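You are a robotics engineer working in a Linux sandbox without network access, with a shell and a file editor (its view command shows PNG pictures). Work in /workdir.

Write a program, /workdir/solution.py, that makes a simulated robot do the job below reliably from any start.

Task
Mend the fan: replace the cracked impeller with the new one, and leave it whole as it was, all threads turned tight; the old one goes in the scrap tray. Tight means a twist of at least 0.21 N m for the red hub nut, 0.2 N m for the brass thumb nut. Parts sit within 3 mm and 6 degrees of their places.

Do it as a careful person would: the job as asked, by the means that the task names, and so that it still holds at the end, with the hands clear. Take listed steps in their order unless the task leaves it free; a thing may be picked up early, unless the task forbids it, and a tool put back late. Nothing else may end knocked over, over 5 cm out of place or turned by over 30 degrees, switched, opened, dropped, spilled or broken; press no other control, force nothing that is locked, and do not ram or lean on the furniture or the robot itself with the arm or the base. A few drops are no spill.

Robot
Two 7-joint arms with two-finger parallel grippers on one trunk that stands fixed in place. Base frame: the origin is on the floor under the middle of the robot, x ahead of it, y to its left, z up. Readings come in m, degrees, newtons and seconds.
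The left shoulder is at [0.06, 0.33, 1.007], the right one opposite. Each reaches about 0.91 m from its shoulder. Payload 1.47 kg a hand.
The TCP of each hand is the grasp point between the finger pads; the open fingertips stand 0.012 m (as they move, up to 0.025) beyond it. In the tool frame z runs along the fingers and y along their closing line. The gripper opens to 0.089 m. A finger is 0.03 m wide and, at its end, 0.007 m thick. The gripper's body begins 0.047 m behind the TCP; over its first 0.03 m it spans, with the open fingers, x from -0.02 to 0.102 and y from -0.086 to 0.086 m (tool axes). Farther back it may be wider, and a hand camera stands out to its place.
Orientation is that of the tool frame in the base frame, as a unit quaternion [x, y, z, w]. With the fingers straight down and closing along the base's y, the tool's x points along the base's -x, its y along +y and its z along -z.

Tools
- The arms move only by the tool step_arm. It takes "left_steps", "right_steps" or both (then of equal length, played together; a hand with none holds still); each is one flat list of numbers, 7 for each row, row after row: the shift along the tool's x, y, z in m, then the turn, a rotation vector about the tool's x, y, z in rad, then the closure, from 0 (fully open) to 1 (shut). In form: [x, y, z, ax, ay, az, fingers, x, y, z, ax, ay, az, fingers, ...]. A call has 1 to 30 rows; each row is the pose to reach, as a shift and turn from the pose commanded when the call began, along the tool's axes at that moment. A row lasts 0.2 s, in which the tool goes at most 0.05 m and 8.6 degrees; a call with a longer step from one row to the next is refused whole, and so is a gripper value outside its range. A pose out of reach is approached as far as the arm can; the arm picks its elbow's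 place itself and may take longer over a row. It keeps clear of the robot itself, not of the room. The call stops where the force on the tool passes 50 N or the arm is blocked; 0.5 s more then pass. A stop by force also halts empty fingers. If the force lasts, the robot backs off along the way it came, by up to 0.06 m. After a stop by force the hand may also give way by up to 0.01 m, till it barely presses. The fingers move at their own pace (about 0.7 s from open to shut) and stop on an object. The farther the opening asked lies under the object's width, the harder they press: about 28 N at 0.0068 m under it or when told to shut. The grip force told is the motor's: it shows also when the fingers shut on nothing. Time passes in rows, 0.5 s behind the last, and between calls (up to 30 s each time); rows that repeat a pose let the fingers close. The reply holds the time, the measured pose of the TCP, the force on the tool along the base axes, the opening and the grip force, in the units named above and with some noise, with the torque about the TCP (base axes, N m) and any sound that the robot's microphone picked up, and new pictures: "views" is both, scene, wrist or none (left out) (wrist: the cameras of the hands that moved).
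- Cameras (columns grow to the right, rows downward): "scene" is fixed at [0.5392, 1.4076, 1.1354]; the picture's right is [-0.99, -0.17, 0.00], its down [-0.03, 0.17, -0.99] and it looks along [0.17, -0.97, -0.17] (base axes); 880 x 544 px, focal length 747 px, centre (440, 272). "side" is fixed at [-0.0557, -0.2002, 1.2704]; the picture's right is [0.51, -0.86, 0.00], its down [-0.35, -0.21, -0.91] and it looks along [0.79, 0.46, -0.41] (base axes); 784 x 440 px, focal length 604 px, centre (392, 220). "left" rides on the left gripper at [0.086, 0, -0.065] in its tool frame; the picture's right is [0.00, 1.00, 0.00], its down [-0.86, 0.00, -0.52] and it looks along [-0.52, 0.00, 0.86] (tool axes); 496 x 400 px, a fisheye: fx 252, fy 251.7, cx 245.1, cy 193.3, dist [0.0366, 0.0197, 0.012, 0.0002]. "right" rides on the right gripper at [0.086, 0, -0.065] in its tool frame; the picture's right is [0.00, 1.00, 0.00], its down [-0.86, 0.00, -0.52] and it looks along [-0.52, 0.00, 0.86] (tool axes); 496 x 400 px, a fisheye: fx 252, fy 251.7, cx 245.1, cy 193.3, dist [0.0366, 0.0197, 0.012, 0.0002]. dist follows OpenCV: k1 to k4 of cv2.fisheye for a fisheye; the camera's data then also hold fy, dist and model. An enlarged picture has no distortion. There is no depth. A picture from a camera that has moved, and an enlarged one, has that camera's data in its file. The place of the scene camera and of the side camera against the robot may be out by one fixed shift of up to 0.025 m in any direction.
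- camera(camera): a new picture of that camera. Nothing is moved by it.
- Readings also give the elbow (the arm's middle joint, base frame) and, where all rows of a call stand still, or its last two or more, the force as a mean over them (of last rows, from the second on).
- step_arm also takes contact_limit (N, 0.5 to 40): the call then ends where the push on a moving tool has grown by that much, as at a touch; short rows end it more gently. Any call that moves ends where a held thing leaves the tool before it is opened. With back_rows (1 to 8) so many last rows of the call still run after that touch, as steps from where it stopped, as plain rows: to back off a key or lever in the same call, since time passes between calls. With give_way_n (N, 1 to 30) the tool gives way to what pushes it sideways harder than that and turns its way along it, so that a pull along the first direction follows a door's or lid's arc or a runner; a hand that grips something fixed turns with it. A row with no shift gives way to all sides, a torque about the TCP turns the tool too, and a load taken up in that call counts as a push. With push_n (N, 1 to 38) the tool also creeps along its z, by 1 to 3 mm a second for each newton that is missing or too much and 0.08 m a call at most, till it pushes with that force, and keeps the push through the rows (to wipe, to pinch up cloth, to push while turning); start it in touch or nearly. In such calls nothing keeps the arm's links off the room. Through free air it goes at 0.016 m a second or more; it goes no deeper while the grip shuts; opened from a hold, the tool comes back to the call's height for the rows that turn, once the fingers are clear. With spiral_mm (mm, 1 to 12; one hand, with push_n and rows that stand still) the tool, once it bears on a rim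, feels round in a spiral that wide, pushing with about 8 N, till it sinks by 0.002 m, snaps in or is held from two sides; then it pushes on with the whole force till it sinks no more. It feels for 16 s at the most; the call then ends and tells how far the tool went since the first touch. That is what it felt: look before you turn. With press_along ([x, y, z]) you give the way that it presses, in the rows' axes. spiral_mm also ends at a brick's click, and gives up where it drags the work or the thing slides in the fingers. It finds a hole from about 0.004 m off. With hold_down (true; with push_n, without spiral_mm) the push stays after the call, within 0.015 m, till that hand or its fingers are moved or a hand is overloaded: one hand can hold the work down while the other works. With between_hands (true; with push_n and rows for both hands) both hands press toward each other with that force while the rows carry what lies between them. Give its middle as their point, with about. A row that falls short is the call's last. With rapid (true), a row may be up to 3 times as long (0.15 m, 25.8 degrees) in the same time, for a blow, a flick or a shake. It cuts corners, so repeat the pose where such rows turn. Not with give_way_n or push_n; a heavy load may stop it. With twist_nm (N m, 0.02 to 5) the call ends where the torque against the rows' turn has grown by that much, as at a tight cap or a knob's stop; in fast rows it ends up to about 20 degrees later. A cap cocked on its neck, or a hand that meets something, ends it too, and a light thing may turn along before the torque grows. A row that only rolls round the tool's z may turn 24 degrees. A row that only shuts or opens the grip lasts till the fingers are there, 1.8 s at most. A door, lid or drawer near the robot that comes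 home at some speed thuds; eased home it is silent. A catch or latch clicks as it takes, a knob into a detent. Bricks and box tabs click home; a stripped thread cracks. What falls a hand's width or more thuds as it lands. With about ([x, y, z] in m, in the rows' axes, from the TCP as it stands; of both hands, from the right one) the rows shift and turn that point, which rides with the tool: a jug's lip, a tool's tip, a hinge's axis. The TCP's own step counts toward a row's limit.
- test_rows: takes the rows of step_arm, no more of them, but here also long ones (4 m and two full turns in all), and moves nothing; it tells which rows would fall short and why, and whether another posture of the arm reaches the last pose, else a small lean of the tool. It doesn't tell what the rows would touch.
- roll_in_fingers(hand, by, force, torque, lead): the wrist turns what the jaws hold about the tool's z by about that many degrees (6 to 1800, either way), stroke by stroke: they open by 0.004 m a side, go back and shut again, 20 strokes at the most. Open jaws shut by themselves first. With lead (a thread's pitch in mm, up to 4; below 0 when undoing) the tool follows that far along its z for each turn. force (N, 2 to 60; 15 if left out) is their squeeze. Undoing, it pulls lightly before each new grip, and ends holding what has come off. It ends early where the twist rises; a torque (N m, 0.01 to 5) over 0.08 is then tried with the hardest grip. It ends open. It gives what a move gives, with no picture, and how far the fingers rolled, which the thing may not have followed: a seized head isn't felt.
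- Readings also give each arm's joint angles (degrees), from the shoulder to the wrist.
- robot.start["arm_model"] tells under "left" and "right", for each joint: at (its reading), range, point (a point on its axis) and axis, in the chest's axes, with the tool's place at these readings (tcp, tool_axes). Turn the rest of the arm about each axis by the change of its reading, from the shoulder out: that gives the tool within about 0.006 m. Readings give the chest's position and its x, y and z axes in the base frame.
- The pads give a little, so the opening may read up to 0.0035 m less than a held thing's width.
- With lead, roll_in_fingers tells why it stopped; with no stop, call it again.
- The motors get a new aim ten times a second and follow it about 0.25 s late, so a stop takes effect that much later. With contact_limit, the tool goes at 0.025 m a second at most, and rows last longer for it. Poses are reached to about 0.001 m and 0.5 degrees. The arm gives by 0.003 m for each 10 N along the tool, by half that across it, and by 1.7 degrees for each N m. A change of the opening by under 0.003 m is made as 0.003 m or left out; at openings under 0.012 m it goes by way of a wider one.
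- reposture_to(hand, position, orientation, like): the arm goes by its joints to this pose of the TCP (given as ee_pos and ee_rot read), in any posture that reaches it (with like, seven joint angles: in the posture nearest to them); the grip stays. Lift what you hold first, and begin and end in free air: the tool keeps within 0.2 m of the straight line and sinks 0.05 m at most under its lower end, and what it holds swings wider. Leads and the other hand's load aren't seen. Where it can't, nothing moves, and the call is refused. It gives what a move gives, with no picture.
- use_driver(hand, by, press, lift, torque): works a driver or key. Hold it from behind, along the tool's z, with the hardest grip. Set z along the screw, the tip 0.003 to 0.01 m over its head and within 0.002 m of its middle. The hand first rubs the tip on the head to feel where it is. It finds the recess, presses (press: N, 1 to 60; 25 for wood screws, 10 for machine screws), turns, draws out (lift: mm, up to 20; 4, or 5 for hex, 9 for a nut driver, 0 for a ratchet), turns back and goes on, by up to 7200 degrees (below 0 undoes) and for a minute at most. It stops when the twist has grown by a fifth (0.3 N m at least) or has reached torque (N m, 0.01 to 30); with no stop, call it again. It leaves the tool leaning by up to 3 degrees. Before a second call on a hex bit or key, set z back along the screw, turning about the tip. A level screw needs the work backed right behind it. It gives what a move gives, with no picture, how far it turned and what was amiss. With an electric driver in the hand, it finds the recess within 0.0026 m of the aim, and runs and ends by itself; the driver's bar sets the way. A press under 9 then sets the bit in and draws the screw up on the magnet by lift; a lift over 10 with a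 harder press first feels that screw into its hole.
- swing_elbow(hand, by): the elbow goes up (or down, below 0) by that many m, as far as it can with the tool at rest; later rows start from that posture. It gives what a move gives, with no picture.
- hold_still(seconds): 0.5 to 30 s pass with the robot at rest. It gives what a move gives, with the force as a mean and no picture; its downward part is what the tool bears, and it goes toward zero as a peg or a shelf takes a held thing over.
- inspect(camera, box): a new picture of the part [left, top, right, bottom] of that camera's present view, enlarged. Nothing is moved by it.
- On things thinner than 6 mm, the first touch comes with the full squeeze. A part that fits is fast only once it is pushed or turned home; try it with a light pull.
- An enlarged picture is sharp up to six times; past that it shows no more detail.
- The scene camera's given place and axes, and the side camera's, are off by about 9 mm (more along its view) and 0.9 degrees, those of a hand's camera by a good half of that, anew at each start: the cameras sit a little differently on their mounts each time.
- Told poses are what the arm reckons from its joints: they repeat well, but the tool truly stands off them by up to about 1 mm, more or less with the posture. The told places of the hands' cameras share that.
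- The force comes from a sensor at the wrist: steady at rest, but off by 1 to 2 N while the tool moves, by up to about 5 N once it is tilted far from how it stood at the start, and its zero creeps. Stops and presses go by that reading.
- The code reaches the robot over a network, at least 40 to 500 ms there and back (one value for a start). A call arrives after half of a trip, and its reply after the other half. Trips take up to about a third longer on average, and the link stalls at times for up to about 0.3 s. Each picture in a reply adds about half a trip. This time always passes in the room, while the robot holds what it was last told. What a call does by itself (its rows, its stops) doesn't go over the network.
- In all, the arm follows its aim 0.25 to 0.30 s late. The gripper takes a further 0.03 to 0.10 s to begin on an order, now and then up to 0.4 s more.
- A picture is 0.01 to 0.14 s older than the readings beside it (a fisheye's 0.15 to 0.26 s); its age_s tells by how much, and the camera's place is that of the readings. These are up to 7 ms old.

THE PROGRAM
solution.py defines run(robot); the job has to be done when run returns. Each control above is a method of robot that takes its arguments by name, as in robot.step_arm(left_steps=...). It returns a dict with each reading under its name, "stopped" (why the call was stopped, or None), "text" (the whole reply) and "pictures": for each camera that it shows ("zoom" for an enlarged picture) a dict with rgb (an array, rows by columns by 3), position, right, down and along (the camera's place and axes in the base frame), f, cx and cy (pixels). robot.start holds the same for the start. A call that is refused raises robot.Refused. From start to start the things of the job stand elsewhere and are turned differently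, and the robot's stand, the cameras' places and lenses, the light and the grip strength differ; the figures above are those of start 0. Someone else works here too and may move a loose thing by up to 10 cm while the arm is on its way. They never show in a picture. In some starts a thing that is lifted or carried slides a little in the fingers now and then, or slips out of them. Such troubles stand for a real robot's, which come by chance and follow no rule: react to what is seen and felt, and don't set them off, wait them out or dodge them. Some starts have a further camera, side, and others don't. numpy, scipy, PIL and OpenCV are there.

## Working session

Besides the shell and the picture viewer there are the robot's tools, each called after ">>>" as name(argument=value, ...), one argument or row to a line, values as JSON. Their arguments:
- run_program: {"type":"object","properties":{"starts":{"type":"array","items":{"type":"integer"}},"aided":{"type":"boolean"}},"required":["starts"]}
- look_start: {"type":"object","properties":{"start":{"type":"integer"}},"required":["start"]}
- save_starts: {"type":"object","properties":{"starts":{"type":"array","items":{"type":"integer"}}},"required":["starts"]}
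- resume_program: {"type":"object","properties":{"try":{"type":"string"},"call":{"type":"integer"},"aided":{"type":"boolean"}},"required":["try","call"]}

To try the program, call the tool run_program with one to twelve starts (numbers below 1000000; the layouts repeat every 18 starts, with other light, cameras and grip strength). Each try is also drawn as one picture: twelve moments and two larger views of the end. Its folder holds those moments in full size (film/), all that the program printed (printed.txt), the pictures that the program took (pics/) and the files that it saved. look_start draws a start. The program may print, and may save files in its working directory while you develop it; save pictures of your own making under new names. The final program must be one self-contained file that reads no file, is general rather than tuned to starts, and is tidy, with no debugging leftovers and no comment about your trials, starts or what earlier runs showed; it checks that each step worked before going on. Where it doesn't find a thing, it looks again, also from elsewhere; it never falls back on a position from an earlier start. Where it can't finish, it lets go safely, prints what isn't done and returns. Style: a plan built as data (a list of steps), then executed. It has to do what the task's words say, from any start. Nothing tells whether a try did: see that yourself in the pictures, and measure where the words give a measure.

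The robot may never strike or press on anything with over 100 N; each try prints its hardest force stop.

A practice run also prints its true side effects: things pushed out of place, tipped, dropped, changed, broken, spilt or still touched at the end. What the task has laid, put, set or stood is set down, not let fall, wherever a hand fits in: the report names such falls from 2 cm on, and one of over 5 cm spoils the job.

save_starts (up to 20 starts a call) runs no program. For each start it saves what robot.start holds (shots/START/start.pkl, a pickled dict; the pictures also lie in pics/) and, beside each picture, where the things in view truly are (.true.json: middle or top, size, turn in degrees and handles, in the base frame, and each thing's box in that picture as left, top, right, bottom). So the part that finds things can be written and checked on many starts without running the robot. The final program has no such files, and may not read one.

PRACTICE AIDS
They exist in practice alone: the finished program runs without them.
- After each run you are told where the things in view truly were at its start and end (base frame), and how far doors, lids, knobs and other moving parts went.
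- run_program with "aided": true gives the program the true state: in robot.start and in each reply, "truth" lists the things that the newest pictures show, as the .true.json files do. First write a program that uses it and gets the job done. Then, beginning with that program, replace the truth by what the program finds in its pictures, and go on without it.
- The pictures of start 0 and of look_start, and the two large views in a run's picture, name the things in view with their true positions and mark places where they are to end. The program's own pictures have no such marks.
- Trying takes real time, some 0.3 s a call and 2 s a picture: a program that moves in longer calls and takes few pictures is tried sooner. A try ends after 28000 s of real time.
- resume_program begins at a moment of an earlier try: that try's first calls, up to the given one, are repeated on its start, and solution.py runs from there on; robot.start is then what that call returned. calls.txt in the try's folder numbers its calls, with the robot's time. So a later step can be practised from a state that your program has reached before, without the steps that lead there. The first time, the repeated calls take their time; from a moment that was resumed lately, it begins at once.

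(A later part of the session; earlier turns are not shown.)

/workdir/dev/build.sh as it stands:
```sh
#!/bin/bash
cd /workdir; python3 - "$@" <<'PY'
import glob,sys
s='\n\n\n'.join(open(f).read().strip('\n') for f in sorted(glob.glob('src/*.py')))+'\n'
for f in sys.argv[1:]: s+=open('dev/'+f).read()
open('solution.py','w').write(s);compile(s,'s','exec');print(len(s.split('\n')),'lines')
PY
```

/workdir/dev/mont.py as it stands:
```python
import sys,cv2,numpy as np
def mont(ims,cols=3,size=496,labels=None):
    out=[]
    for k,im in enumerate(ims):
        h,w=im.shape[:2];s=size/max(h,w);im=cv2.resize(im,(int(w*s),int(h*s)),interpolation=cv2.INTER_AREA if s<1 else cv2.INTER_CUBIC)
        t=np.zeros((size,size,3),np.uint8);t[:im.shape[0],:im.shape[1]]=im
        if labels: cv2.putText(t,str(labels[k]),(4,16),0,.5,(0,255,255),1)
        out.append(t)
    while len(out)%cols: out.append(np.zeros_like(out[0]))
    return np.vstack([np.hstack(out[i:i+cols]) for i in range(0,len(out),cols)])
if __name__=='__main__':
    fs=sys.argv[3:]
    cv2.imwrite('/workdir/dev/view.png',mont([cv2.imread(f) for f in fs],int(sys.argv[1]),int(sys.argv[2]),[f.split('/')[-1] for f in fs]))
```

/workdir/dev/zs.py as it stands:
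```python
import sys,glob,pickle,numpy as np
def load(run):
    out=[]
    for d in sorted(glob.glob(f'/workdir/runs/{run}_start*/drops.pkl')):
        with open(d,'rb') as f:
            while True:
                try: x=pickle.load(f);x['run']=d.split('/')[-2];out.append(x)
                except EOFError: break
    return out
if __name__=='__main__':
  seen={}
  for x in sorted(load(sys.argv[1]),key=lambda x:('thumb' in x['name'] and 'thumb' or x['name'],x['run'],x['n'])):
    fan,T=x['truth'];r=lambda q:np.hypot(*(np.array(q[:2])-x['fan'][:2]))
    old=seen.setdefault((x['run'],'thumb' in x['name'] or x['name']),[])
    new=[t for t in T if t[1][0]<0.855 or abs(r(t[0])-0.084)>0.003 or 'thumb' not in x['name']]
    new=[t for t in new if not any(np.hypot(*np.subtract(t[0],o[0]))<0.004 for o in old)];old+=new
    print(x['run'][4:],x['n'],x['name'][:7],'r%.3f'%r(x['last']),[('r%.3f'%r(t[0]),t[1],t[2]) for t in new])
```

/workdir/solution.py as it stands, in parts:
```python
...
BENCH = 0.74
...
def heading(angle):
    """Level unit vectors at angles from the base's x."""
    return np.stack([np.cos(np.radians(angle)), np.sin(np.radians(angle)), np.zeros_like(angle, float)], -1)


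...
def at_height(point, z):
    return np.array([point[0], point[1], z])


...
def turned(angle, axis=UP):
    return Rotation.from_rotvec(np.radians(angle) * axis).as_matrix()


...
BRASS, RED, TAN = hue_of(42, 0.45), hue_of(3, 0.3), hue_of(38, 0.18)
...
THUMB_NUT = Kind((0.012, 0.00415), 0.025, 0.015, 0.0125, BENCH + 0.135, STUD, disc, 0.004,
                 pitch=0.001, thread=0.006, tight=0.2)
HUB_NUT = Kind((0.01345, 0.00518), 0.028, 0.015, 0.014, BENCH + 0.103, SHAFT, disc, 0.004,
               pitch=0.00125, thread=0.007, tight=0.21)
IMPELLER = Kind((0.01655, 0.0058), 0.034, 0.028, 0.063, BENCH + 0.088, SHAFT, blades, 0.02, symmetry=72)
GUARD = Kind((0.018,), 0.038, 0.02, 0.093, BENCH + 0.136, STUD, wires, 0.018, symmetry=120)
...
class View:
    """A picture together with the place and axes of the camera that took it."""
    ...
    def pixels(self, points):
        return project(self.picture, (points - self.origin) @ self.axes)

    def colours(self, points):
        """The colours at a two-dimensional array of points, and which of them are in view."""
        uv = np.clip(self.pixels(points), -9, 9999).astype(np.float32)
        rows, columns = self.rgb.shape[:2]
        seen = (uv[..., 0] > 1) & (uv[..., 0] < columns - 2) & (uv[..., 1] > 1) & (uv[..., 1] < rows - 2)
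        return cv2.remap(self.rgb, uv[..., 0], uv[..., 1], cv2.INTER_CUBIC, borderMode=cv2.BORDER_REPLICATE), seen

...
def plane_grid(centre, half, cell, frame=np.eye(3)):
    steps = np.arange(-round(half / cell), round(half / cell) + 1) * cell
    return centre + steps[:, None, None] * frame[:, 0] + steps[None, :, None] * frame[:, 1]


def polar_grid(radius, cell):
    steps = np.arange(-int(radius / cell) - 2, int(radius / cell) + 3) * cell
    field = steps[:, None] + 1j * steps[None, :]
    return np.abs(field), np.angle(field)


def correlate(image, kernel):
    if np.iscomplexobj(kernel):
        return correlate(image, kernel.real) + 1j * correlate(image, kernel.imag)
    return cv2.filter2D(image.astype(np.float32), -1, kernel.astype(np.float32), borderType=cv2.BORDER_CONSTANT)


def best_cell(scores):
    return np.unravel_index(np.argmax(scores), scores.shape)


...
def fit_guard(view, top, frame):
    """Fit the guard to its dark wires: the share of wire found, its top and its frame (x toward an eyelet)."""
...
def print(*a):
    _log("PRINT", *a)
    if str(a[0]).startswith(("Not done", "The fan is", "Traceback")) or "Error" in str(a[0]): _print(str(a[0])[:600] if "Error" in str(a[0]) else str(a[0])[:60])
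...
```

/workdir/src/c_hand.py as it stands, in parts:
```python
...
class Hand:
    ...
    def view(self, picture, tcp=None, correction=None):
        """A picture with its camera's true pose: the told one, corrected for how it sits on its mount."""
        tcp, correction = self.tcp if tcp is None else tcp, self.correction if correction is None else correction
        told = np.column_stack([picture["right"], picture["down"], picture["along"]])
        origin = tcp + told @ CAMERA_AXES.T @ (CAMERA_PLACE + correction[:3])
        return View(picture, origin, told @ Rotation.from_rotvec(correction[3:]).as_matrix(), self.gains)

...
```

>>> run_program(
  starts=[0,2,3,5,6,9,10,11,15,17],
  aided=true,
)

```text
start 0: the program ran to its end; ended at 555 s after 251 calls; force stops 0; side effects: cf old impeller was dropped, not set down; picture: runs/035_start0/film.png
truly, at the start (base frame, m): fan motor middle [0.667, 0.301, 0.806], turned -47.0 degrees; new impeller middle [0.599, 0.026, 0.754], turned -100.0 degrees; fan guard middle [0.673, 0.307, 0.866], turned -47.0 degrees; red hub nut middle [0.667, 0.301, 0.835], turned -47.0 degrees; brass thumb nut middle [0.729, 0.358, 0.867], turned -47.0 degrees; brass thumb nut middle [0.587, 0.326, 0.867], turned -47.0 degrees; brass thumb nut middle [0.685, 0.219, 0.867], turned -47.0 degrees; cracked impeller middle [0.667, 0.301, 0.814], turned -47.0 degrees; scrap top [0.786, -0.045, 0.744], turned -90.0 degrees; scrap tray middle [0.786, -0.045, 0.755], turned -90.0 degrees
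truly, at the end (base frame, m): fan motor middle [0.667, 0.301, 0.806], turned -47.0 degrees; new impeller middle [0.599, 0.026, 0.754], turned -100.0 degrees; fan guard middle [0.617, 0.554, 0.75], turned -10.0 degrees; red hub nut middle [0.64, 0.175, 0.751], turned -16.0 degrees; brass thumb nut middle [0.684, 0.107, 0.747], turned -139.0 degrees; brass thumb nut middle [0.556, 0.145, 0.747], turned 177.0 degrees; brass thumb nut middle [0.565, -0.1, 0.747], turned -133.0 degrees; cracked impeller middle [0.724, 0.174, 0.758], turned -61.0 degrees; scrap top [0.786, -0.045, 0.744], turned -90.0 degrees; scrap tray middle [0.786, -0.045, 0.755], turned -90.0 degrees; yellow lead middle [0.632, -0.439, 0.743]; leaflet middle [1.016, 0.342, 0.873], turned -110.0 degrees

start 2: the program ran to its end; ended at 545 s after 271 calls; force stops 0; side effects: cf old impeller was dropped, not set down; picture: runs/035_start2/film.png
truly, at the start (base frame, m): fan motor middle [0.63, 0.061, 0.806], turned -137.0 degrees; new impeller middle [0.492, -0.209, 0.754], turned -5.0 degrees; fan guard middle [0.636, 0.054, 0.866], turned -137.0 degrees; red hub nut middle [0.63, 0.061, 0.835], turned -137.0 degrees; brass thumb nut middle [0.688, -0.001, 0.867], turned -137.0 degrees; brass thumb nut middle [0.655, 0.141, 0.867], turned -137.0 degrees; brass thumb nut middle [0.548, 0.042, 0.867], turned -137.0 degrees; cracked impeller middle [0.63, 0.061, 0.814], turned -137.0 degrees; scrap top [0.686, -0.245, 0.744], turned -90.0 degrees
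truly, at the end (base frame, m): fan motor middle [0.597, 0.077, 0.806], turned -142.0 degrees; new impeller middle [0.492, -0.209, 0.754], turned -5.0 degrees; fan guard middle [0.65, 0.328, 0.75], turned -150.0 degrees; red hub nut middle [0.589, 0.134, 0.753], turned -68.0 degrees; brass thumb nut middle [0.561, -0.115, 0.747], turned -17.0 degrees; brass thumb nut middle [0.471, -0.07, 0.747], turned 87.0 degrees; brass thumb nut middle [0.505, 0.405, 0.747], turned -148.0 degrees; cracked impeller middle [0.496, 0.207, 0.754], turned -54.0 degrees; scrap top [0.686, -0.245, 0.744], turned -90.0 degrees; yellow lead middle [0.532, -0.64, 0.743]; yellow plug middle [0.66, -0.61, 0.748], turned -90.0 degrees

start 3: the program ran to its end; ended at 544 s after 250 calls; force stops 0; side effects: cf old impeller was dropped, not set down; picture: runs/035_start3/film.png
truly, at the start (base frame, m): fan motor middle [0.593, 0.296, 0.806], turned -31.0 degrees; new impeller middle [0.49, 0.002, 0.754], turned 26.0 degrees; fan guard middle [0.597, 0.303, 0.866], turned -31.0 degrees; red hub nut middle [0.593, 0.296, 0.835], turned -31.0 degrees; brass thumb nut middle [0.636, 0.368, 0.867], turned -31.0 degrees; brass thumb nut middle [0.509, 0.298, 0.867], turned -31.0 degrees; brass thumb nut middle [0.633, 0.222, 0.867], turned -31.0 degrees; cracked impeller middle [0.592, 0.296, 0.814], turned -31.0 degrees; scrap top [0.716, -0.043, 0.744], turned 131.0 degrees
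truly, at the end (base frame, m):

start 5: the program ran to its end; ended at 558 s after 282 calls; force stops 0; side effects: none; picture: runs/035_start5/film.png
truly, at the start (base frame, m): fan motor middle [0.515, 0.201, 0.806], turned -67.0 degrees; new impeller middle [0.369, -0.061, 0.754], turned 108.0 degrees; fan guard middle [0.524, 0.204, 0.866], turned -67.0 degrees; red hub nut middle [0.515, 0.201, 0.835], turned -67.0 degrees; brass thumb nut middle [0.593, 0.233, 0.867], turned -67.0 degrees; brass thumb nut middle [0.449, 0.252, 0.867], turned -67.0 degrees; brass thumb nut middle [0.505, 0.117, 0.867], turned -67.0 degrees; cracked impeller middle [0.515, 0.201, 0.814], turned -67.0 degrees; scrap top [0.586, -0.145, 0.744], turned -90.0 degrees; scrap tray middle [0.586, -0.145, 0.755], turned -90.0 degrees
truly, at the end (base frame, m): fan motor middle [0.516, 0.201, 0.806], turned -67.0 degrees; new impeller middle [0.392, 0.143, 0.758], turned 152.0 degrees; fan guard middle [0.42, 0.444, 0.75], turned -10.0 degrees; red hub nut middle [0.507, 0.345, 0.747], turned 62.0 degrees; brass thumb nut middle [0.48, 0.006, 0.747], turned 13.0 degrees; brass thumb nut middle [0.535, 0.011, 0.747], turned -157.0 degrees; brass thumb nut middle [0.373, 0.064, 0.747], turned 170.0 degrees; cracked impeller middle [0.59, -0.145, 0.758], turned -87.0 degrees; scrap top [0.586, -0.145, 0.744], turned -90.0 degrees; yellow plug middle [0.56, -0.51, 0.748], turned -90.0 degrees; yellow lead middle [0.432, -0.54, 0.743]; yellow plug middle [0.56, -0.57, 0.748], turned -90.0 degrees

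start 6: the program ran to its end; ended at 543 s after 278 calls; force stops 0; side effects: cf impeller on the floor; picture: runs/035_start6/film.png
truly, at the start (base frame, m): fan motor middle [0.59, 0.348, 0.806], turned -107.0 degrees; new impeller middle [0.452, 0.12, 0.754], turned 164.0 degrees; fan guard middle [0.599, 0.345, 0.866], turned -107.0 degrees; red hub nut middle [0.59, 0.348, 0.835], turned -107.0 degrees; brass thumb nut middle [0.671, 0.323, 0.867], turned -107.0 degrees; brass thumb nut middle [0.572, 0.43, 0.867], turned -107.0 degrees; brass thumb nut middle [0.529, 0.291, 0.867], turned -107.0 degrees; cracked impeller middle [0.591, 0.348, 0.814], turned -107.0 degrees; scrap top [0.636, -0.095, 0.744], turned -90.0 degrees; scrap tray middle [0.636, -0.095, 0.755], turned -90.0 degrees
truly, at the end (base frame, m): fan motor middle [0.59, 0.348, 0.806], turned -107.0 degrees; new impeller middle [0.72, 0.711, 0.014], turned -38.0 degrees; fan guard middle [0.456, -0.229, 0.75], turned 160.0 degrees; red hub nut middle [0.538, 0.312, 0.753], turned 109.0 degrees; brass thumb nut middle [0.581, 0.544, 0.747], turned -94.0 degrees; brass thumb nut middle [0.59, 0.149, 0.747], turned 141.0 degrees; brass thumb nut middle [0.506, 0.529, 0.747], turned -68.0 degrees; cracked impeller middle [0.638, -0.095, 0.758], turned -145.0 degrees; scrap top [0.636, -0.095, 0.744], turned -90.0 degrees; yellow lead middle [0.482, -0.49, 0.743]; yellow plug middle [0.61, -0.46, 0.748], turned -90.0 degrees; yellow plug middle [0.61, -0.52, 0.748], turned -90.0 degrees

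start 9: the program ran to its end; ended at 505 s after 252 calls; force stops 0; side effects: none; picture: runs/035_start9/film.png
truly, at the start (base frame, m): fan motor middle [0.559, 0.204, 0.806], turned -41.0 degrees; new impeller middle [0.484, -0.096, 0.754], turned -25.0 degrees; fan guard middle [0.565, 0.211, 0.866], turned -41.0 degrees; red hub nut middle [0.559, 0.204, 0.835], turned -41.0 degrees; brass thumb nut middle [0.614, 0.268, 0.867], turned -41.0 degrees; brass thumb nut middle [0.477, 0.22, 0.867], turned -41.0 degrees; brass thumb nut middle [0.586, 0.125, 0.867], turned -41.0 degrees; cracked impeller middle [0.559, 0.205, 0.814], turned -41.0 degrees; scrap top [0.686, -0.145, 0.744], turned -90.0 degrees; scrap tray middle [0.686, -0.145, 0.755], turned -90.0 degrees
truly, at the end (base frame, m): fan motor middle [0.559, 0.205, 0.806], turned -41.0 degrees; new impeller middle [0.484, -0.096, 0.754], turned -25.0 degrees; fan guard middle [0.514, 0.453, 0.75], turned -19.0 degrees; red hub nut middle [0.484, 0.194, 0.753], turned 96.0 degrees; brass thumb nut middle [0.575, 0.005, 0.747], turned -136.0 degrees; brass thumb nut middle [0.495, 0.025, 0.747], turned -164.0 degrees; brass thumb nut middle [0.44, 0.055, 0.747], turned -166.0 degrees; cracked impeller middle [0.579, 0.151, 0.859], turned -43.0 degrees; scrap top [0.686, -0.145, 0.744], turned -90.0 degrees; yellow lead middle [0.532, -0.54, 0.743]; yellow plug middle [0.66, -0.51, 0.748], turned -90.0 degrees; yellow plug middle [0.66, -0.57, 0.748], turned -90.0 degrees

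start 10: the program ran to its end; ended at 545 s after 289 calls; force stops 0; side effects: cf old impeller was dropped, not set down; picture: runs/035_start10/film.png
truly, at the start (base frame, m): fan motor middle [0.524, 0.16, 0.806], turned -17.0 degrees; new impeller middle [0.398, -0.143, 0.754], turned 120.0 degrees; fan guard middle [0.526, 0.169, 0.866], turned -17.0 degrees; red hub nut middle [0.524, 0.16, 0.835], turned -17.0 degrees; brass thumb nut middle [0.548, 0.241, 0.867], turned -17.0 degrees; brass thumb nut middle [0.442, 0.141, 0.867], turned -17.0 degrees; brass thumb nut middle [0.581, 0.099, 0.867], turned -17.0 degrees; cracked impeller middle [0.523, 0.16, 0.814], turned -17.0 degrees; scrap top [0.586, -0.095, 0.744], turned -90.0 degrees; scrap tray middle [0.586, -0.095, 0.755], turned -90.0 degrees
truly, at the end (base frame, m): fan motor middle [0.524, 0.16, 0.806], turned -16.0 degrees; new impeller middle [0.398, -0.143, 0.754], turned 120.0 degrees; fan guard middle [0.49, 0.443, 0.75], turned -20.0 degrees; red hub nut middle [0.593, 0.27, 0.747], turned 109.0 degrees; brass thumb nut middle [0.391, 0.305, 0.747], turned 49.0 degrees; brass thumb nut middle [0.37, 0.039, 0.747], turned -163.0 degrees; brass thumb nut middle [0.425, -0.01, 0.747], turned -126.0 degrees; cracked impeller middle [0.578, 0.048, 0.788], turned -23.0 degrees; scrap top [0.586, -0.095, 0.744], turned -90.0 degrees; scrap tray middle [0.586, -0.095, 0.755], turned -90.0 degrees; leaflet middle [0.833, 0.128, 0.873], turned -87.0 degrees; yellow lead middle [0.432, -0.49, 0.743]; yellow plug middle [0.56, -0.46, 0.748], turned -90.0 degrees; yellow plug middle [0.56, -0.52, 0.748], turned -90.0 degrees

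start 11: the program ran to its end; ended at 540 s after 275 calls; force stops 0; side effects: none; picture: runs/035_start11/film.png
truly, at the start (base frame, m): fan motor middle [0.615, 0.264, 0.806], turned -64.0 degrees; new impeller middle [0.447, 0.028, 0.754], turned -121.0 degrees; fan guard middle [0.623, 0.267, 0.866], turned -64.0 degrees; red hub nut middle [0.615, 0.264, 0.835], turned -64.0 degrees; brass thumb nut middle [0.691, 0.301, 0.867], turned -64.0 degrees; brass thumb nut middle [0.545, 0.31, 0.867], turned -64.0 degrees; brass thumb nut middle [0.61, 0.18, 0.867], turned -64.0 degrees; cracked impeller middle [0.615, 0.264, 0.814], turned -64.0 degrees; scrap top [0.647, -0.054, 0.744], turned -86.0 degrees; scrap tray middle [0.647, -0.054, 0.755], turned -86.0 degrees
truly, at the end (base frame, m):

start 15: the program ran to its end; ended at 520 s after 274 calls; force stops 0; side effects: none; picture: runs/035_start15/film.png
truly, at the start (base frame, m): fan motor middle [0.626, 0.197, 0.806], turned -133.0 degrees; new impeller middle [0.478, -0.053, 0.754], turned 39.0 degrees; fan guard middle [0.632, 0.191, 0.866], turned -133.0 degrees; red hub nut middle [0.626, 0.197, 0.835], turned -133.0 degrees; brass thumb nut middle [0.687, 0.139, 0.867], turned -133.0 degrees; brass thumb nut middle [0.645, 0.278, 0.867], turned -133.0 degrees; brass thumb nut middle [0.545, 0.172, 0.867], turned -133.0 degrees; cracked impeller middle [0.626, 0.197, 0.814], turned -133.0 degrees; scrap top [0.686, -0.095, 0.744], turned -90.0 degrees; scrap tray middle [0.686, -0.095, 0.755], turned -90.0 degrees
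truly, at the end (base frame, m): fan motor middle [0.626, 0.197, 0.806], turned -133.0 degrees; new impeller middle [0.479, -0.053, 0.754], turned 38.0 degrees; fan guard middle [0.547, 0.453, 0.75], turned -131.0 degrees; red hub nut middle [0.719, 0.213, 0.76], turned 112.0 degrees; brass thumb nut middle [0.561, 0.019, 0.747], turned 90.0 degrees; brass thumb nut middle [0.471, 0.319, 0.747], turned -66.0 degrees; brass thumb nut middle [0.471, 0.074, 0.747], turned 69.0 degrees; cracked impeller middle [0.687, -0.095, 0.758], turned -152.0 degrees; scrap top [0.686, -0.095, 0.744], turned -90.0 degrees; yellow lead middle [0.532, -0.49, 0.743]; scrap tray middle [0.686, -0.095, 0.755], turned -90.0 degrees; yellow plug middle [0.66, -0.52, 0.748], turned -90.0 degrees; yellow plug middle [0.66, -0.46, 0.748], turned -90.0 degrees

start 17: the program ran to its end; ended at 642 s after 278 calls; force stops 0; side effects: none; picture: runs/035_start17/film.png
truly, at the start (base frame, m): fan motor middle [0.62, 0.321, 0.806], turned -86.0 degrees; new impeller middle [0.449, 0.058, 0.754], turned -158.0 degrees; fan guard middle [0.629, 0.322, 0.866], turned -86.0 degrees; red hub nut middle [0.62, 0.321, 0.835], turned -86.0 degrees; brass thumb nut middle [0.704, 0.327, 0.867], turned -86.0 degrees; brass thumb nut middle [0.573, 0.391, 0.867], turned -86.0 degrees; brass thumb nut middle [0.583, 0.246, 0.867], turned -86.0 degrees; cracked impeller middle [0.62, 0.321, 0.814], turned -86.0 degrees; scrap top [0.636, -0.045, 0.744], turned -90.0 degrees
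truly, at the end (base frame, m): fan motor middle [0.62, 0.321, 0.806], turned -86.0 degrees; new impeller middle [0.5, 0.235, 0.758], turned -152.0 degrees; fan guard middle [0.504, 0.548, 0.75], turned 0.0 degrees; red hub nut middle [0.681, 0.326, 0.753], turned 70.0 degrees; brass thumb nut middle [0.579, 0.13, 0.747], turned 139.0 degrees; brass thumb nut middle [0.52, 0.16, 0.747], turned 129.0 degrees; brass thumb nut middle [0.64, 0.13, 0.747], turned -172.0 degrees; cracked impeller middle [0.638, -0.045, 0.758], turned -116.0 degrees; scrap top [0.636, -0.045, 0.744], turned -90.0 degrees; yellow lead middle [0.482, -0.44, 0.743]; yellow plug middle [0.61, -0.47, 0.748], turned -90.0 degrees; yellow plug middle [0.61, -0.41, 0.748], turned -90.0 degrees; leaflet middle [0.859, 0.277, 0.873], turned -95.0 degrees
```

```bash
cd /workdir && dev/build.sh; python3 dev/zs.py 035; python3 - <<'E'
import sys;sys.path.insert(0,'dev')
import zs,cv2,numpy as np
from mont import mont
D=[x for x in zs.load('035') if 'impeller' in x['name']];ims=[]
for x in D:
    im=cv2.cvtColor(x['views'][0][0]['rgb'],cv2.COLOR_RGB2BGR)[:260,118:378].copy();im=cv2.resize(im,None,fx=1.3,fy=1.3);cv2.putText(im,x['run'][4:],(5,20),0,.6,(0,255,0),2);ims.append(im)
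cv2.imwrite('dev/view.png',mont(ims,4,330))
E
```

```text
1240 lines
start0 251 cracked r0.141 [('r0.139', [0.738, 0.777], 4)]
start10 289 cracked r0.117 [('r0.125', [0.716, 0.859], 44)]
start2 271 cracked r0.129 [('r0.165', [0.74, 0.768], 0)]
start3 250 cracked r0.112 []
start9 252 cracked r0.071 [('r0.057', [0.823, 0.895], 15)]
start0 221 hub nut r0.121 [('r0.129', [0.739, 0.763], 16)]
start10 259 hub nut r0.121 [('r0.129', [0.74, 0.755], 180)]
start11 218 hub nut r0.060 [('r0.051', [0.797, 0.821], 164)]
start15 222 hub nut r0.023 [('r0.095', [0.744, 0.776], 90)]
start17 221 hub nut r0.035 [('r0.060', [0.746, 0.761], 180)]
start2 243 hub nut r0.065 [('r0.058', [0.791, 0.831], 62)]
start3 220 hub nut r0.125 [('r0.127', [0.74, 0.755], 0)]
start5 225 hub nut r0.113 [('r0.145', [0.74, 0.755], 180)]
start6 221 hub nut r0.027 [('r0.058', [0.792, 0.819], 152)]
start9 222 hub nut r0.057 [('r0.076', [0.746, 0.761], 180)]
start11 275 new imp r0.085 []
start15 274 new imp r0.290 [('r0.291', [0.74, 0.768], 0)]
start17 278 new imp r0.119 [('r0.149', [0.74, 0.776], 3)]
start5 282 new imp r0.124 [('r0.137', [0.738, 0.777], 3)]
start6 278 new imp r0.105 [('r0.385', [0.0, 0.028], 0)]
```

View /workdir/dev/view.png

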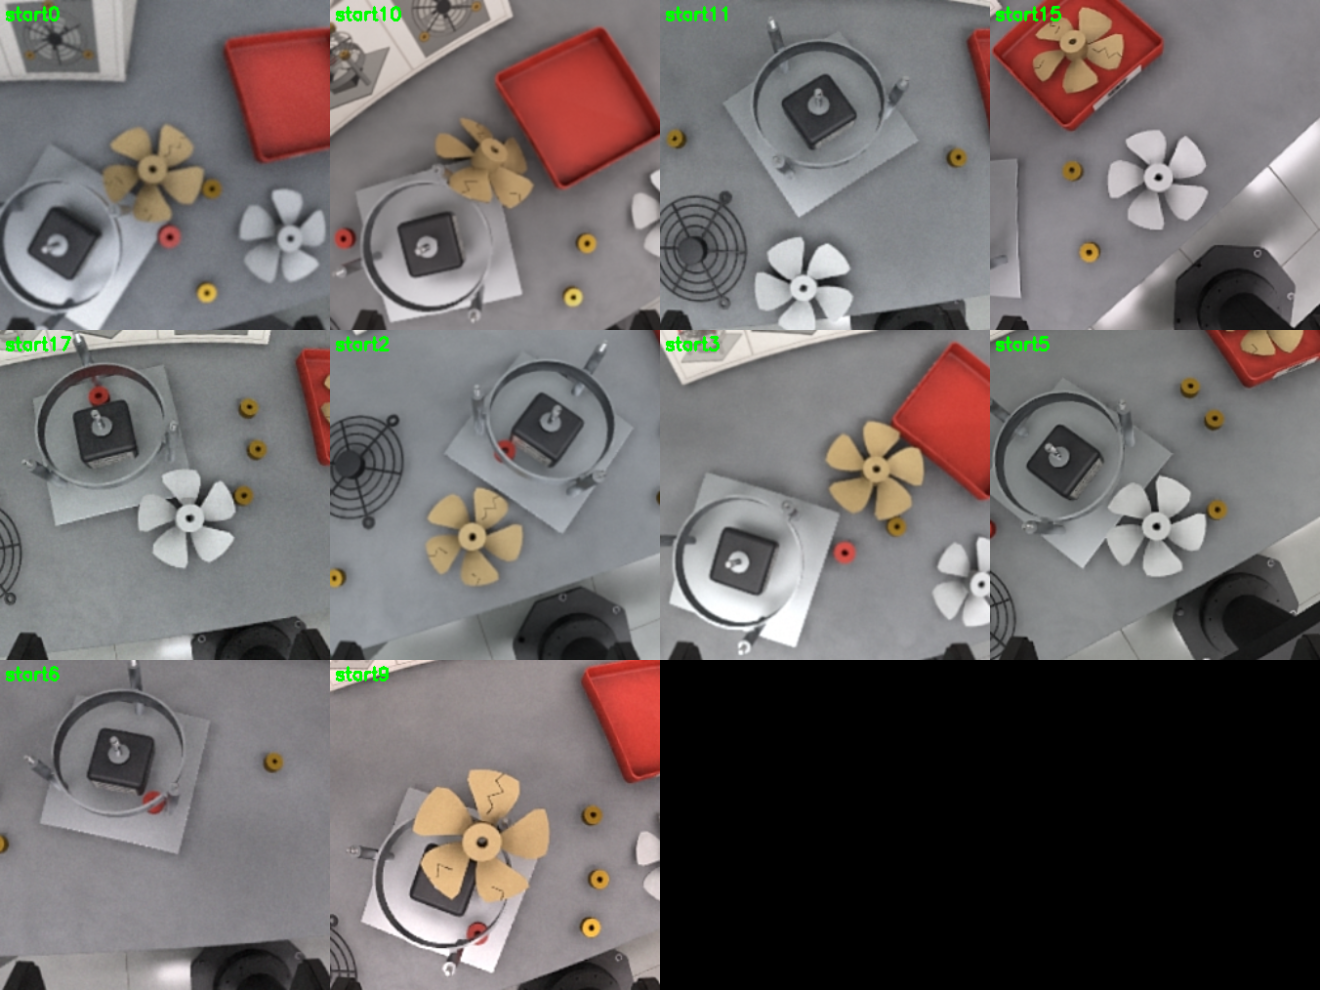

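```bash
cd /workdir && nproc && cat > dev/sl1.py <<'E'
import sys,time;sys.path[:0]=['/workdir/dev','/workdir']
import zs,cv2,numpy as np
from solution import *
from mont import mont
cv2.setNumThreads(1)
def slants(step,most=60):
    return [turned(t,heading(a)) for t in range(0,most+1,step) for a in np.linspace(0,360,max(1,round(360*np.sin(np.radians(t))/step)),endpoint=False)]
def pattern_scores(kind,paintf,colours,seen,cell):
    window,pattern=kind.pattern(*polar_grid(kind.radius+0.02,cell))
    weights=window/window.sum();pattern=pattern-np.sum(pattern*weights)
    paint=paintf(colours)
    variance=np.maximum(correlate(paint**2,weights)-correlate(paint,weights)**2,0)+0.03**2
    return correlate(paint,pattern*weights)/np.sqrt(variance*np.sum(np.abs(pattern)**2*weights))*(correlate(seen,weights)>0.7)
def search(views,kind,paint,centre,half,cell,step,frames):
    found=[]
    for frame in frames:
        for rise in np.arange(-half,half,step):
            grid=plane_grid(centre+rise*frame[:,2],half+kind.radius,cell,frame)
            ok=(np.linalg.norm(grid-centre,axis=-1)<half)&(np.abs(grid[...,2]-BENCH-0.075)<0.08)
            if not ok.any(): continue
            m=np.mean([pattern_scores(kind,paint,*v.colours(grid),cell) for v in views],0)
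            s=(np.abs(m) if np.iscomplexobj(m) else m)*ok
            found.append((s.max(),grid[best_cell(s)]+kind.depth*frame[:,2],frame))
    return sorted(found,key=lambda e:-e[0])
def one(x):
    views=[View(*v) for v in x['views']];t=time.time()
    kind,paint=dict(guard=(GUARD,dark_wire),hub=(HUB_NUT,RED),new=(IMPELLER,white),cracked=(IMPELLER,TAN)).get(x['name'].split()[0],(THUMB_NUT,BRASS))
    F=search(views,kind,paint,at_height(x['last'],BENCH+0.07),0.12,float(sys.argv[3]),float(sys.argv[4]),slants(int(sys.argv[5])) if not kind.thread else [np.eye(3)])
    s,top,frame=F[0];out='%s %s %.2f top %s tilt %.0f  %.0fs'%(x['run'],x['name'][:7],s,top.round(3),np.degrees(np.arccos(frame[2,2])),time.time()-t)
    if kind is GUARD:
        v=max(views,key=lambda v:(v.origin-top)@frame[:,2]/np.linalg.norm(v.origin-top))
        sh,top,frame=max((fit_guard(v,top,frame@turned(a)) for a in range(0,60,10)),key=lambda e:e[0]);out+=' fit %.2f %s tilt %.0f'%(sh,top.round(3),np.degrees(np.arccos(frame[2,2])))
    T=x['truth'][1]
    if T: t=min(T,key=lambda t:np.hypot(*(top[:2]-t[0])));out+=' | %s'%(t,)
    return out
if __name__=='__main__':
    from multiprocessing import Pool
    D=[x for r in sys.argv[1].split(',') for x in zs.load(r) if sys.argv[2] in x['name']]
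    with Pool(4) as p:
        for o in p.imap(one,D): print(o,flush=True)
E
OMP_NUM_THREADS=1 timeout 560 python3 dev/sl1.py 034 guard 0.003 0.008 15
```

```text
2
034_start0 guard 0.38 top [0.674 0.318 0.868] tilt 30  125s fit 0.54 [0.675 0.318 0.868] tilt 31
034_start1 guard 0.34 top [0.692 0.373 0.78 ] tilt 0  124s fit 0.65 [0.694 0.377 0.774] tilt 1 | ([0.698, 0.37], [0.74, 0.76], 180)
034_start12 guard 0.23 top [0.662 0.231 0.803] tilt 30  127s fit 0.57 [0.661 0.23  0.798] tilt 36 | ([0.665, 0.225], [0.71, 0.864], 36)
034_start13 guard 0.65 top [0.648 0.277 0.764] tilt 0  124s fit 0.24 [0.647 0.279 0.762] tilt 4 | ([0.652, 0.284], [0.738, 0.769], 3)
034_start14 guard 0.47 top [0.516 0.246 0.79 ] tilt 30  126s fit 0.33 [0.514 0.245 0.793] tilt 30 | ([0.521, 0.234], [0.734, 0.846], 30)
034_start15 guard 0.28 top [0.625 0.195 0.884] tilt 0  127s fit 0.76 [0.624 0.195 0.886] tilt 6 | ([0.631, 0.188], [0.854, 0.901], 7)
034_start16 guard 0.22 top [0.603 0.137 0.851] tilt 45  127s fit 0.76 [0.604 0.139 0.856] tilt 39
034_start4 guard 0.73 top [0.556 0.422 0.772] tilt 0  124s fit 0.64 [0.556 0.422 0.774] tilt 1 | ([0.554, 0.43], [0.74, 0.76], 180)
034_start5 guard 0.29 top [0.482 0.331 0.801] tilt 30  92s fit 0.79 [0.484 0.331 0.799] tilt 36 | ([0.488, 0.331], [0.71, 0.865], 36)
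034_start7 guard 0.19 top [0.538 0.309 0.796] tilt 15  92s fit 0.16 [0.532 0.31  0.801] tilt 17 | ([0.543, 0.313], [0.74, 0.76], 180)
034_start8 guard 0.17 top [0.49  0.121 0.859] tilt 60  94s fit 0.76 [0.492 0.122 0.86 ] tilt 56
```

```bash
cd /workdir && sed -i 's/Pool(4)/Pool(2)/; s/BENCH+0.07),0.12,/BENCH+0.07),0.1,/' dev/sl1.py && OMP_NUM_THREADS=1 timeout 280 python3 dev/sl1.py 035 impeller 0.004 0.008 20; OMP_NUM_THREADS=1 timeout 280 python3 dev/sl1.py 034,035 nut 0.002 0.006 20
```

```text
035_start0 cracked 0.50 top [0.726 0.175 0.77 ] tilt 0  18s | ([0.724, 0.174], [0.738, 0.777], 4)
035_start10 cracked 0.36 top [0.587 0.043 0.802] tilt 40  19s | ([0.578, 0.048], [0.716, 0.859], 44)
035_start11 new imp 0.34 top [0.483 0.292 0.77 ] tilt 40  15s
035_start15 new imp 0.51 top [ 0.478 -0.052  0.77 ] tilt 0  15s | ([0.479, -0.053], [0.74, 0.768], 0)
035_start17 new imp 0.48 top [0.5   0.237 0.778] tilt 0  14s | ([0.5, 0.235], [0.74, 0.776], 3)
035_start2 cracked 0.54 top [0.496 0.207 0.77 ] tilt 0  16s | ([0.496, 0.207], [0.74, 0.768], 0)
035_start3 cracked 0.45 top [0.668 0.115 0.786] tilt 0  16s
035_start5 new imp 0.48 top [0.392 0.141 0.77 ] tilt 0  14s | ([0.392, 0.143], [0.738, 0.777], 3)
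035_start6 new imp 0.23 top [0.555 0.328 0.777] tilt 60  14s | ([0.72, 0.711], [0.0, 0.028], 0)
035_start9 cracked 0.51 top [0.576 0.156 0.872] tilt 20  16s | ([0.579, 0.151], [0.823, 0.895], 15)
034_start0 first t 0.90 top [0.717 0.299 0.876] tilt 0  1s | ([0.718, 0.297], [0.86, 0.875], 1)
034_start0 second  0.84 top [0.578 0.263 0.756] tilt 0  1s | ([0.576, 0.262], [0.746, 0.761], 0)
034_start0 third t 0.86 top [0.691 0.151 0.75 ] tilt 0  1s
034_start1 first t 0.76 top [0.616 0.035 0.756] tilt 0  1s | ([0.616, 0.035], [0.735, 0.77], 90)
034_start1 second  0.85 top [0.605 0.336 0.75 ] tilt 0  1s | ([0.603, 0.335], [0.74, 0.755], 0)
034_start1 third t 0.86 top [0.585 0.014 0.75 ] tilt 0  1s | ([0.583, 0.016], [0.74, 0.755], 180)
034_start12 first t 0.90 top [0.661 0.147 0.876] tilt 0  1s | ([0.661, 0.147], [0.86, 0.875], 0)
034_start12 second  0.24 top [0.541 0.287 0.804] tilt 0  1s | ([0.544, 0.312], [0.74, 0.755], 0)
034_start12 third t 0.29 top [0.542 0.297 0.792] tilt 0  1s | ([0.544, 0.312], [0.74, 0.755], 0)
034_start13 first t 0.91 top [0.691 0.129 0.876] tilt 0  1s | ([0.692, 0.128], [0.86, 0.875], 0)
034_start13 second  0.77 top [0.474 0.157 0.762] tilt 0  1s | ([0.471, 0.158], [0.74, 0.755], 0)
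034_start13 third t 0.66 top [0.487 0.19  0.762] tilt 0  1s | ([0.485, 0.186], [0.74, 0.755], 180)
034_start14 first t 0.91 top [0.662 0.129 0.876] tilt 0  1s | ([0.662, 0.129], [0.86, 0.875], 1)
034_start14 second  0.86 top [0.641 0.24  0.756] tilt 0  1s | ([0.637, 0.24], [0.746, 0.761], 0)
034_start14 third t 0.11 top [0.6   0.122 0.804] tilt 0  1s | ([0.662, 0.129], [0.86, 0.875], 1)
034_start15 first t 0.87 top [0.619 0.079 0.762] tilt 0  1s | ([0.619, 0.077], [0.746, 0.761], 0)
034_start15 second  0.52 top [0.602 0.243 0.756] tilt 0  1s | ([0.602, 0.241], [0.746, 0.761], 180)
034_start15 third t 0.88 top [0.498 0.139 0.75 ] tilt 0  1s | ([0.498, 0.139], [0.74, 0.755], 0)
034_start16 first t 0.90 top [0.613 0.128 0.87 ] tilt 0  1s | ([0.61, 0.128], [0.86, 0.875], 1)
034_start16 second  0.87 top [0.614 0.127 0.87 ] tilt 0  1s | ([0.61, 0.128], [0.86, 0.875], 1)
034_start16 third t 0.87 top [0.576 0.018 0.876] tilt 0  1s | ([0.575, 0.019], [0.86, 0.875], 1)
034_start2 first t 0.22 top [ 0.674 -0.119  0.804] tilt 0  1s | ([0.691, -0.14], [0.74, 0.755], 0)
034_start2 second  0.90 top [0.595 0.112 0.876] tilt 0  1s | ([0.594, 0.113], [0.86, 0.875], 0)
034_start2 third t 0.90 top [0.461 0.123 0.75 ] tilt 0  1s
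034_start4 first t 0.82 top [0.697 0.404 0.762] tilt 0  1s | ([0.697, 0.406], [0.74, 0.755], 0)
034_start4 second  0.72 top [0.676 0.384 0.75 ] tilt 0  1s | ([0.675, 0.385], [0.74, 0.755], 180)
034_start4 third t 0.82 top [0.608 0.063 0.762] tilt 0  1s | ([0.609, 0.06], [0.74, 0.755], 0)
034_start5 first t 0.90 top [0.592 0.068 0.75 ] tilt 0  1s | ([0.588, 0.069], [0.74, 0.755], 180)
034_start5 second  0.90 top [0.592 0.068 0.75 ] tilt 0  1s | ([0.588, 0.069], [0.74, 0.755], 180)
034_start5 third t 0.92 top [0.509 0.087 0.756] tilt 0  1s | ([0.506, 0.088], [0.738, 0.766], 156)
034_start7 first t 0.35 top [0.709 0.032 0.792] tilt 0  1s | ([0.718, 0.012], [0.74, 0.755], 180)
034_start7 second  0.88 top [0.558 0.286 0.75 ] tilt 0  1s | ([0.555, 0.284], [0.74, 0.755], 0)
034_start7 third t 0.88 top [0.556 0.286 0.75 ] tilt 0  1s | ([0.555, 0.284], [0.74, 0.755], 0)
034_start8 first t 0.81 top [0.46  0.109 0.888] tilt 0  1s | ([0.459, 0.109], [0.875, 0.89], 0)
034_start8 second  0.84 top [0.47  0.143 0.756] tilt 0  1s | ([0.469, 0.141], [0.738, 0.765], 158)
034_start8 third t 0.91 top [0.47  0.143 0.756] tilt 0  1s | ([0.469, 0.142], [0.738, 0.765], 158)
035_start0 hub nut 0.90 top [0.641 0.175 0.756] tilt 0  1s | ([0.64, 0.175], [0.739, 0.763], 16)
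035_start10 hub nut 0.83 top [0.592 0.272 0.762] tilt 0  1s | ([0.593, 0.27], [0.74, 0.755], 180)
035_start11 hub nut 0.84 top [0.571 0.244 0.816] tilt 0  1s | ([0.568, 0.245], [0.797, 0.821], 164)
035_start15 hub nut 0.56 top [0.716 0.213 0.774] tilt 0  1s | ([0.719, 0.213], [0.744, 0.776], 90)
035_start17 hub nut 0.34 top [0.686 0.328 0.756] tilt 0  1s | ([0.681, 0.326], [0.746, 0.761], 180)
035_start2 hub nut 0.87 top [0.571 0.127 0.822] tilt 0  1s | ([0.569, 0.127], [0.791, 0.831], 62)
035_start3 hub nut 0.86 top [0.574 0.174 0.756] tilt 0  1s | ([0.573, 0.172], [0.74, 0.755], 0)
035_start5 hub nut 0.87 top [0.509 0.347 0.756] tilt 0  1s | ([0.507, 0.345], [0.74, 0.755], 180)
035_start6 hub nut 0.86 top [0.554 0.306 0.816] tilt 0  1s | ([0.553, 0.305], [0.792, 0.819], 152)
035_start9 hub nut 0.74 top [0.485 0.195 0.762] tilt 0  1s | ([0.484, 0.194], [0.746, 0.761], 180)
```

```bash
cd /workdir && python3 - <<'E'
import sys;sys.path[:0]=['dev','.']
import zs,cv2,numpy as np
from solution import *
from mont import mont
D=[x for x in zs.load('035') if x['run'][-2:] in('11','t6') and 'imp' in x['name']]
rs=np.arange(0.064,0.082,0.0005);zz=np.arange(0.03,0.11,0.001);S=np.zeros((len(zz),len(rs)))
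A=heading(np.arange(0,360,4.))
for x in D:
  for v in x['views']:
    v=View(*v);g=cv2.GaussianBlur(np.sqrt(v.rgb).mean(-1),(0,0),.6);e=np.hypot(*np.gradient(g))
    for i,z in enumerate(zz):
        uv=v.pixels(at_height(x['fan'],BENCH+z)+rs[:,None,None]*A[None]).astype(np.float32)
        S[i]+=np.minimum(cv2.remap(e,uv[...,0],uv[...,1],1),.6).mean(1)
pk=np.argwhere(S==maximum_filter(S,7))
for i,j in sorted(pk,key=lambda p:-S[p[0],p[1]])[:6]: print('z %.3f r %.4f %.2f'%(zz[i],rs[j],S[i,j]))
ims=[]
for x in D[:1]:
  for v in x['views'][1:3]:
    v=View(*v);c=v.pixels(at_height(x['fan'],BENCH+.06));k=5;o=np.round(c-65).astype(int)
    im=cv2.resize(np.uint8(np.clip(v.rgb,0,255))[o[1]:o[1]+130,o[0]:o[0]+130,::-1],None,fx=k,fy=k,interpolation=cv2.INTER_CUBIC)
    for z,col in((0.055,(0,255,0)),(0.085,(0,0,255))):
        for p in (v.pixels(at_height(x['fan'],BENCH+z)+0.074*A)-o+.5)*k: cv2.circle(im,tuple(p.astype(int)),1,col,-1)
    ims.append(im)
cv2.imwrite('dev/view.png',np.hstack(ims))
E
```

```text
z 0.074 r 0.0735 4.40
z 0.079 r 0.0715 4.32
z 0.051 r 0.0735 4.26
z 0.061 r 0.0695 4.01Traceback (most recent call last):
  File "<stdin>", line 20, in <module>
cv2.error: OpenCV(4.12.0) /io/opencv/modules/imgproc/src/resize.cpp:4208: error: (-215:Assertion failed) !ssize.empty() in function 'resize'
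```

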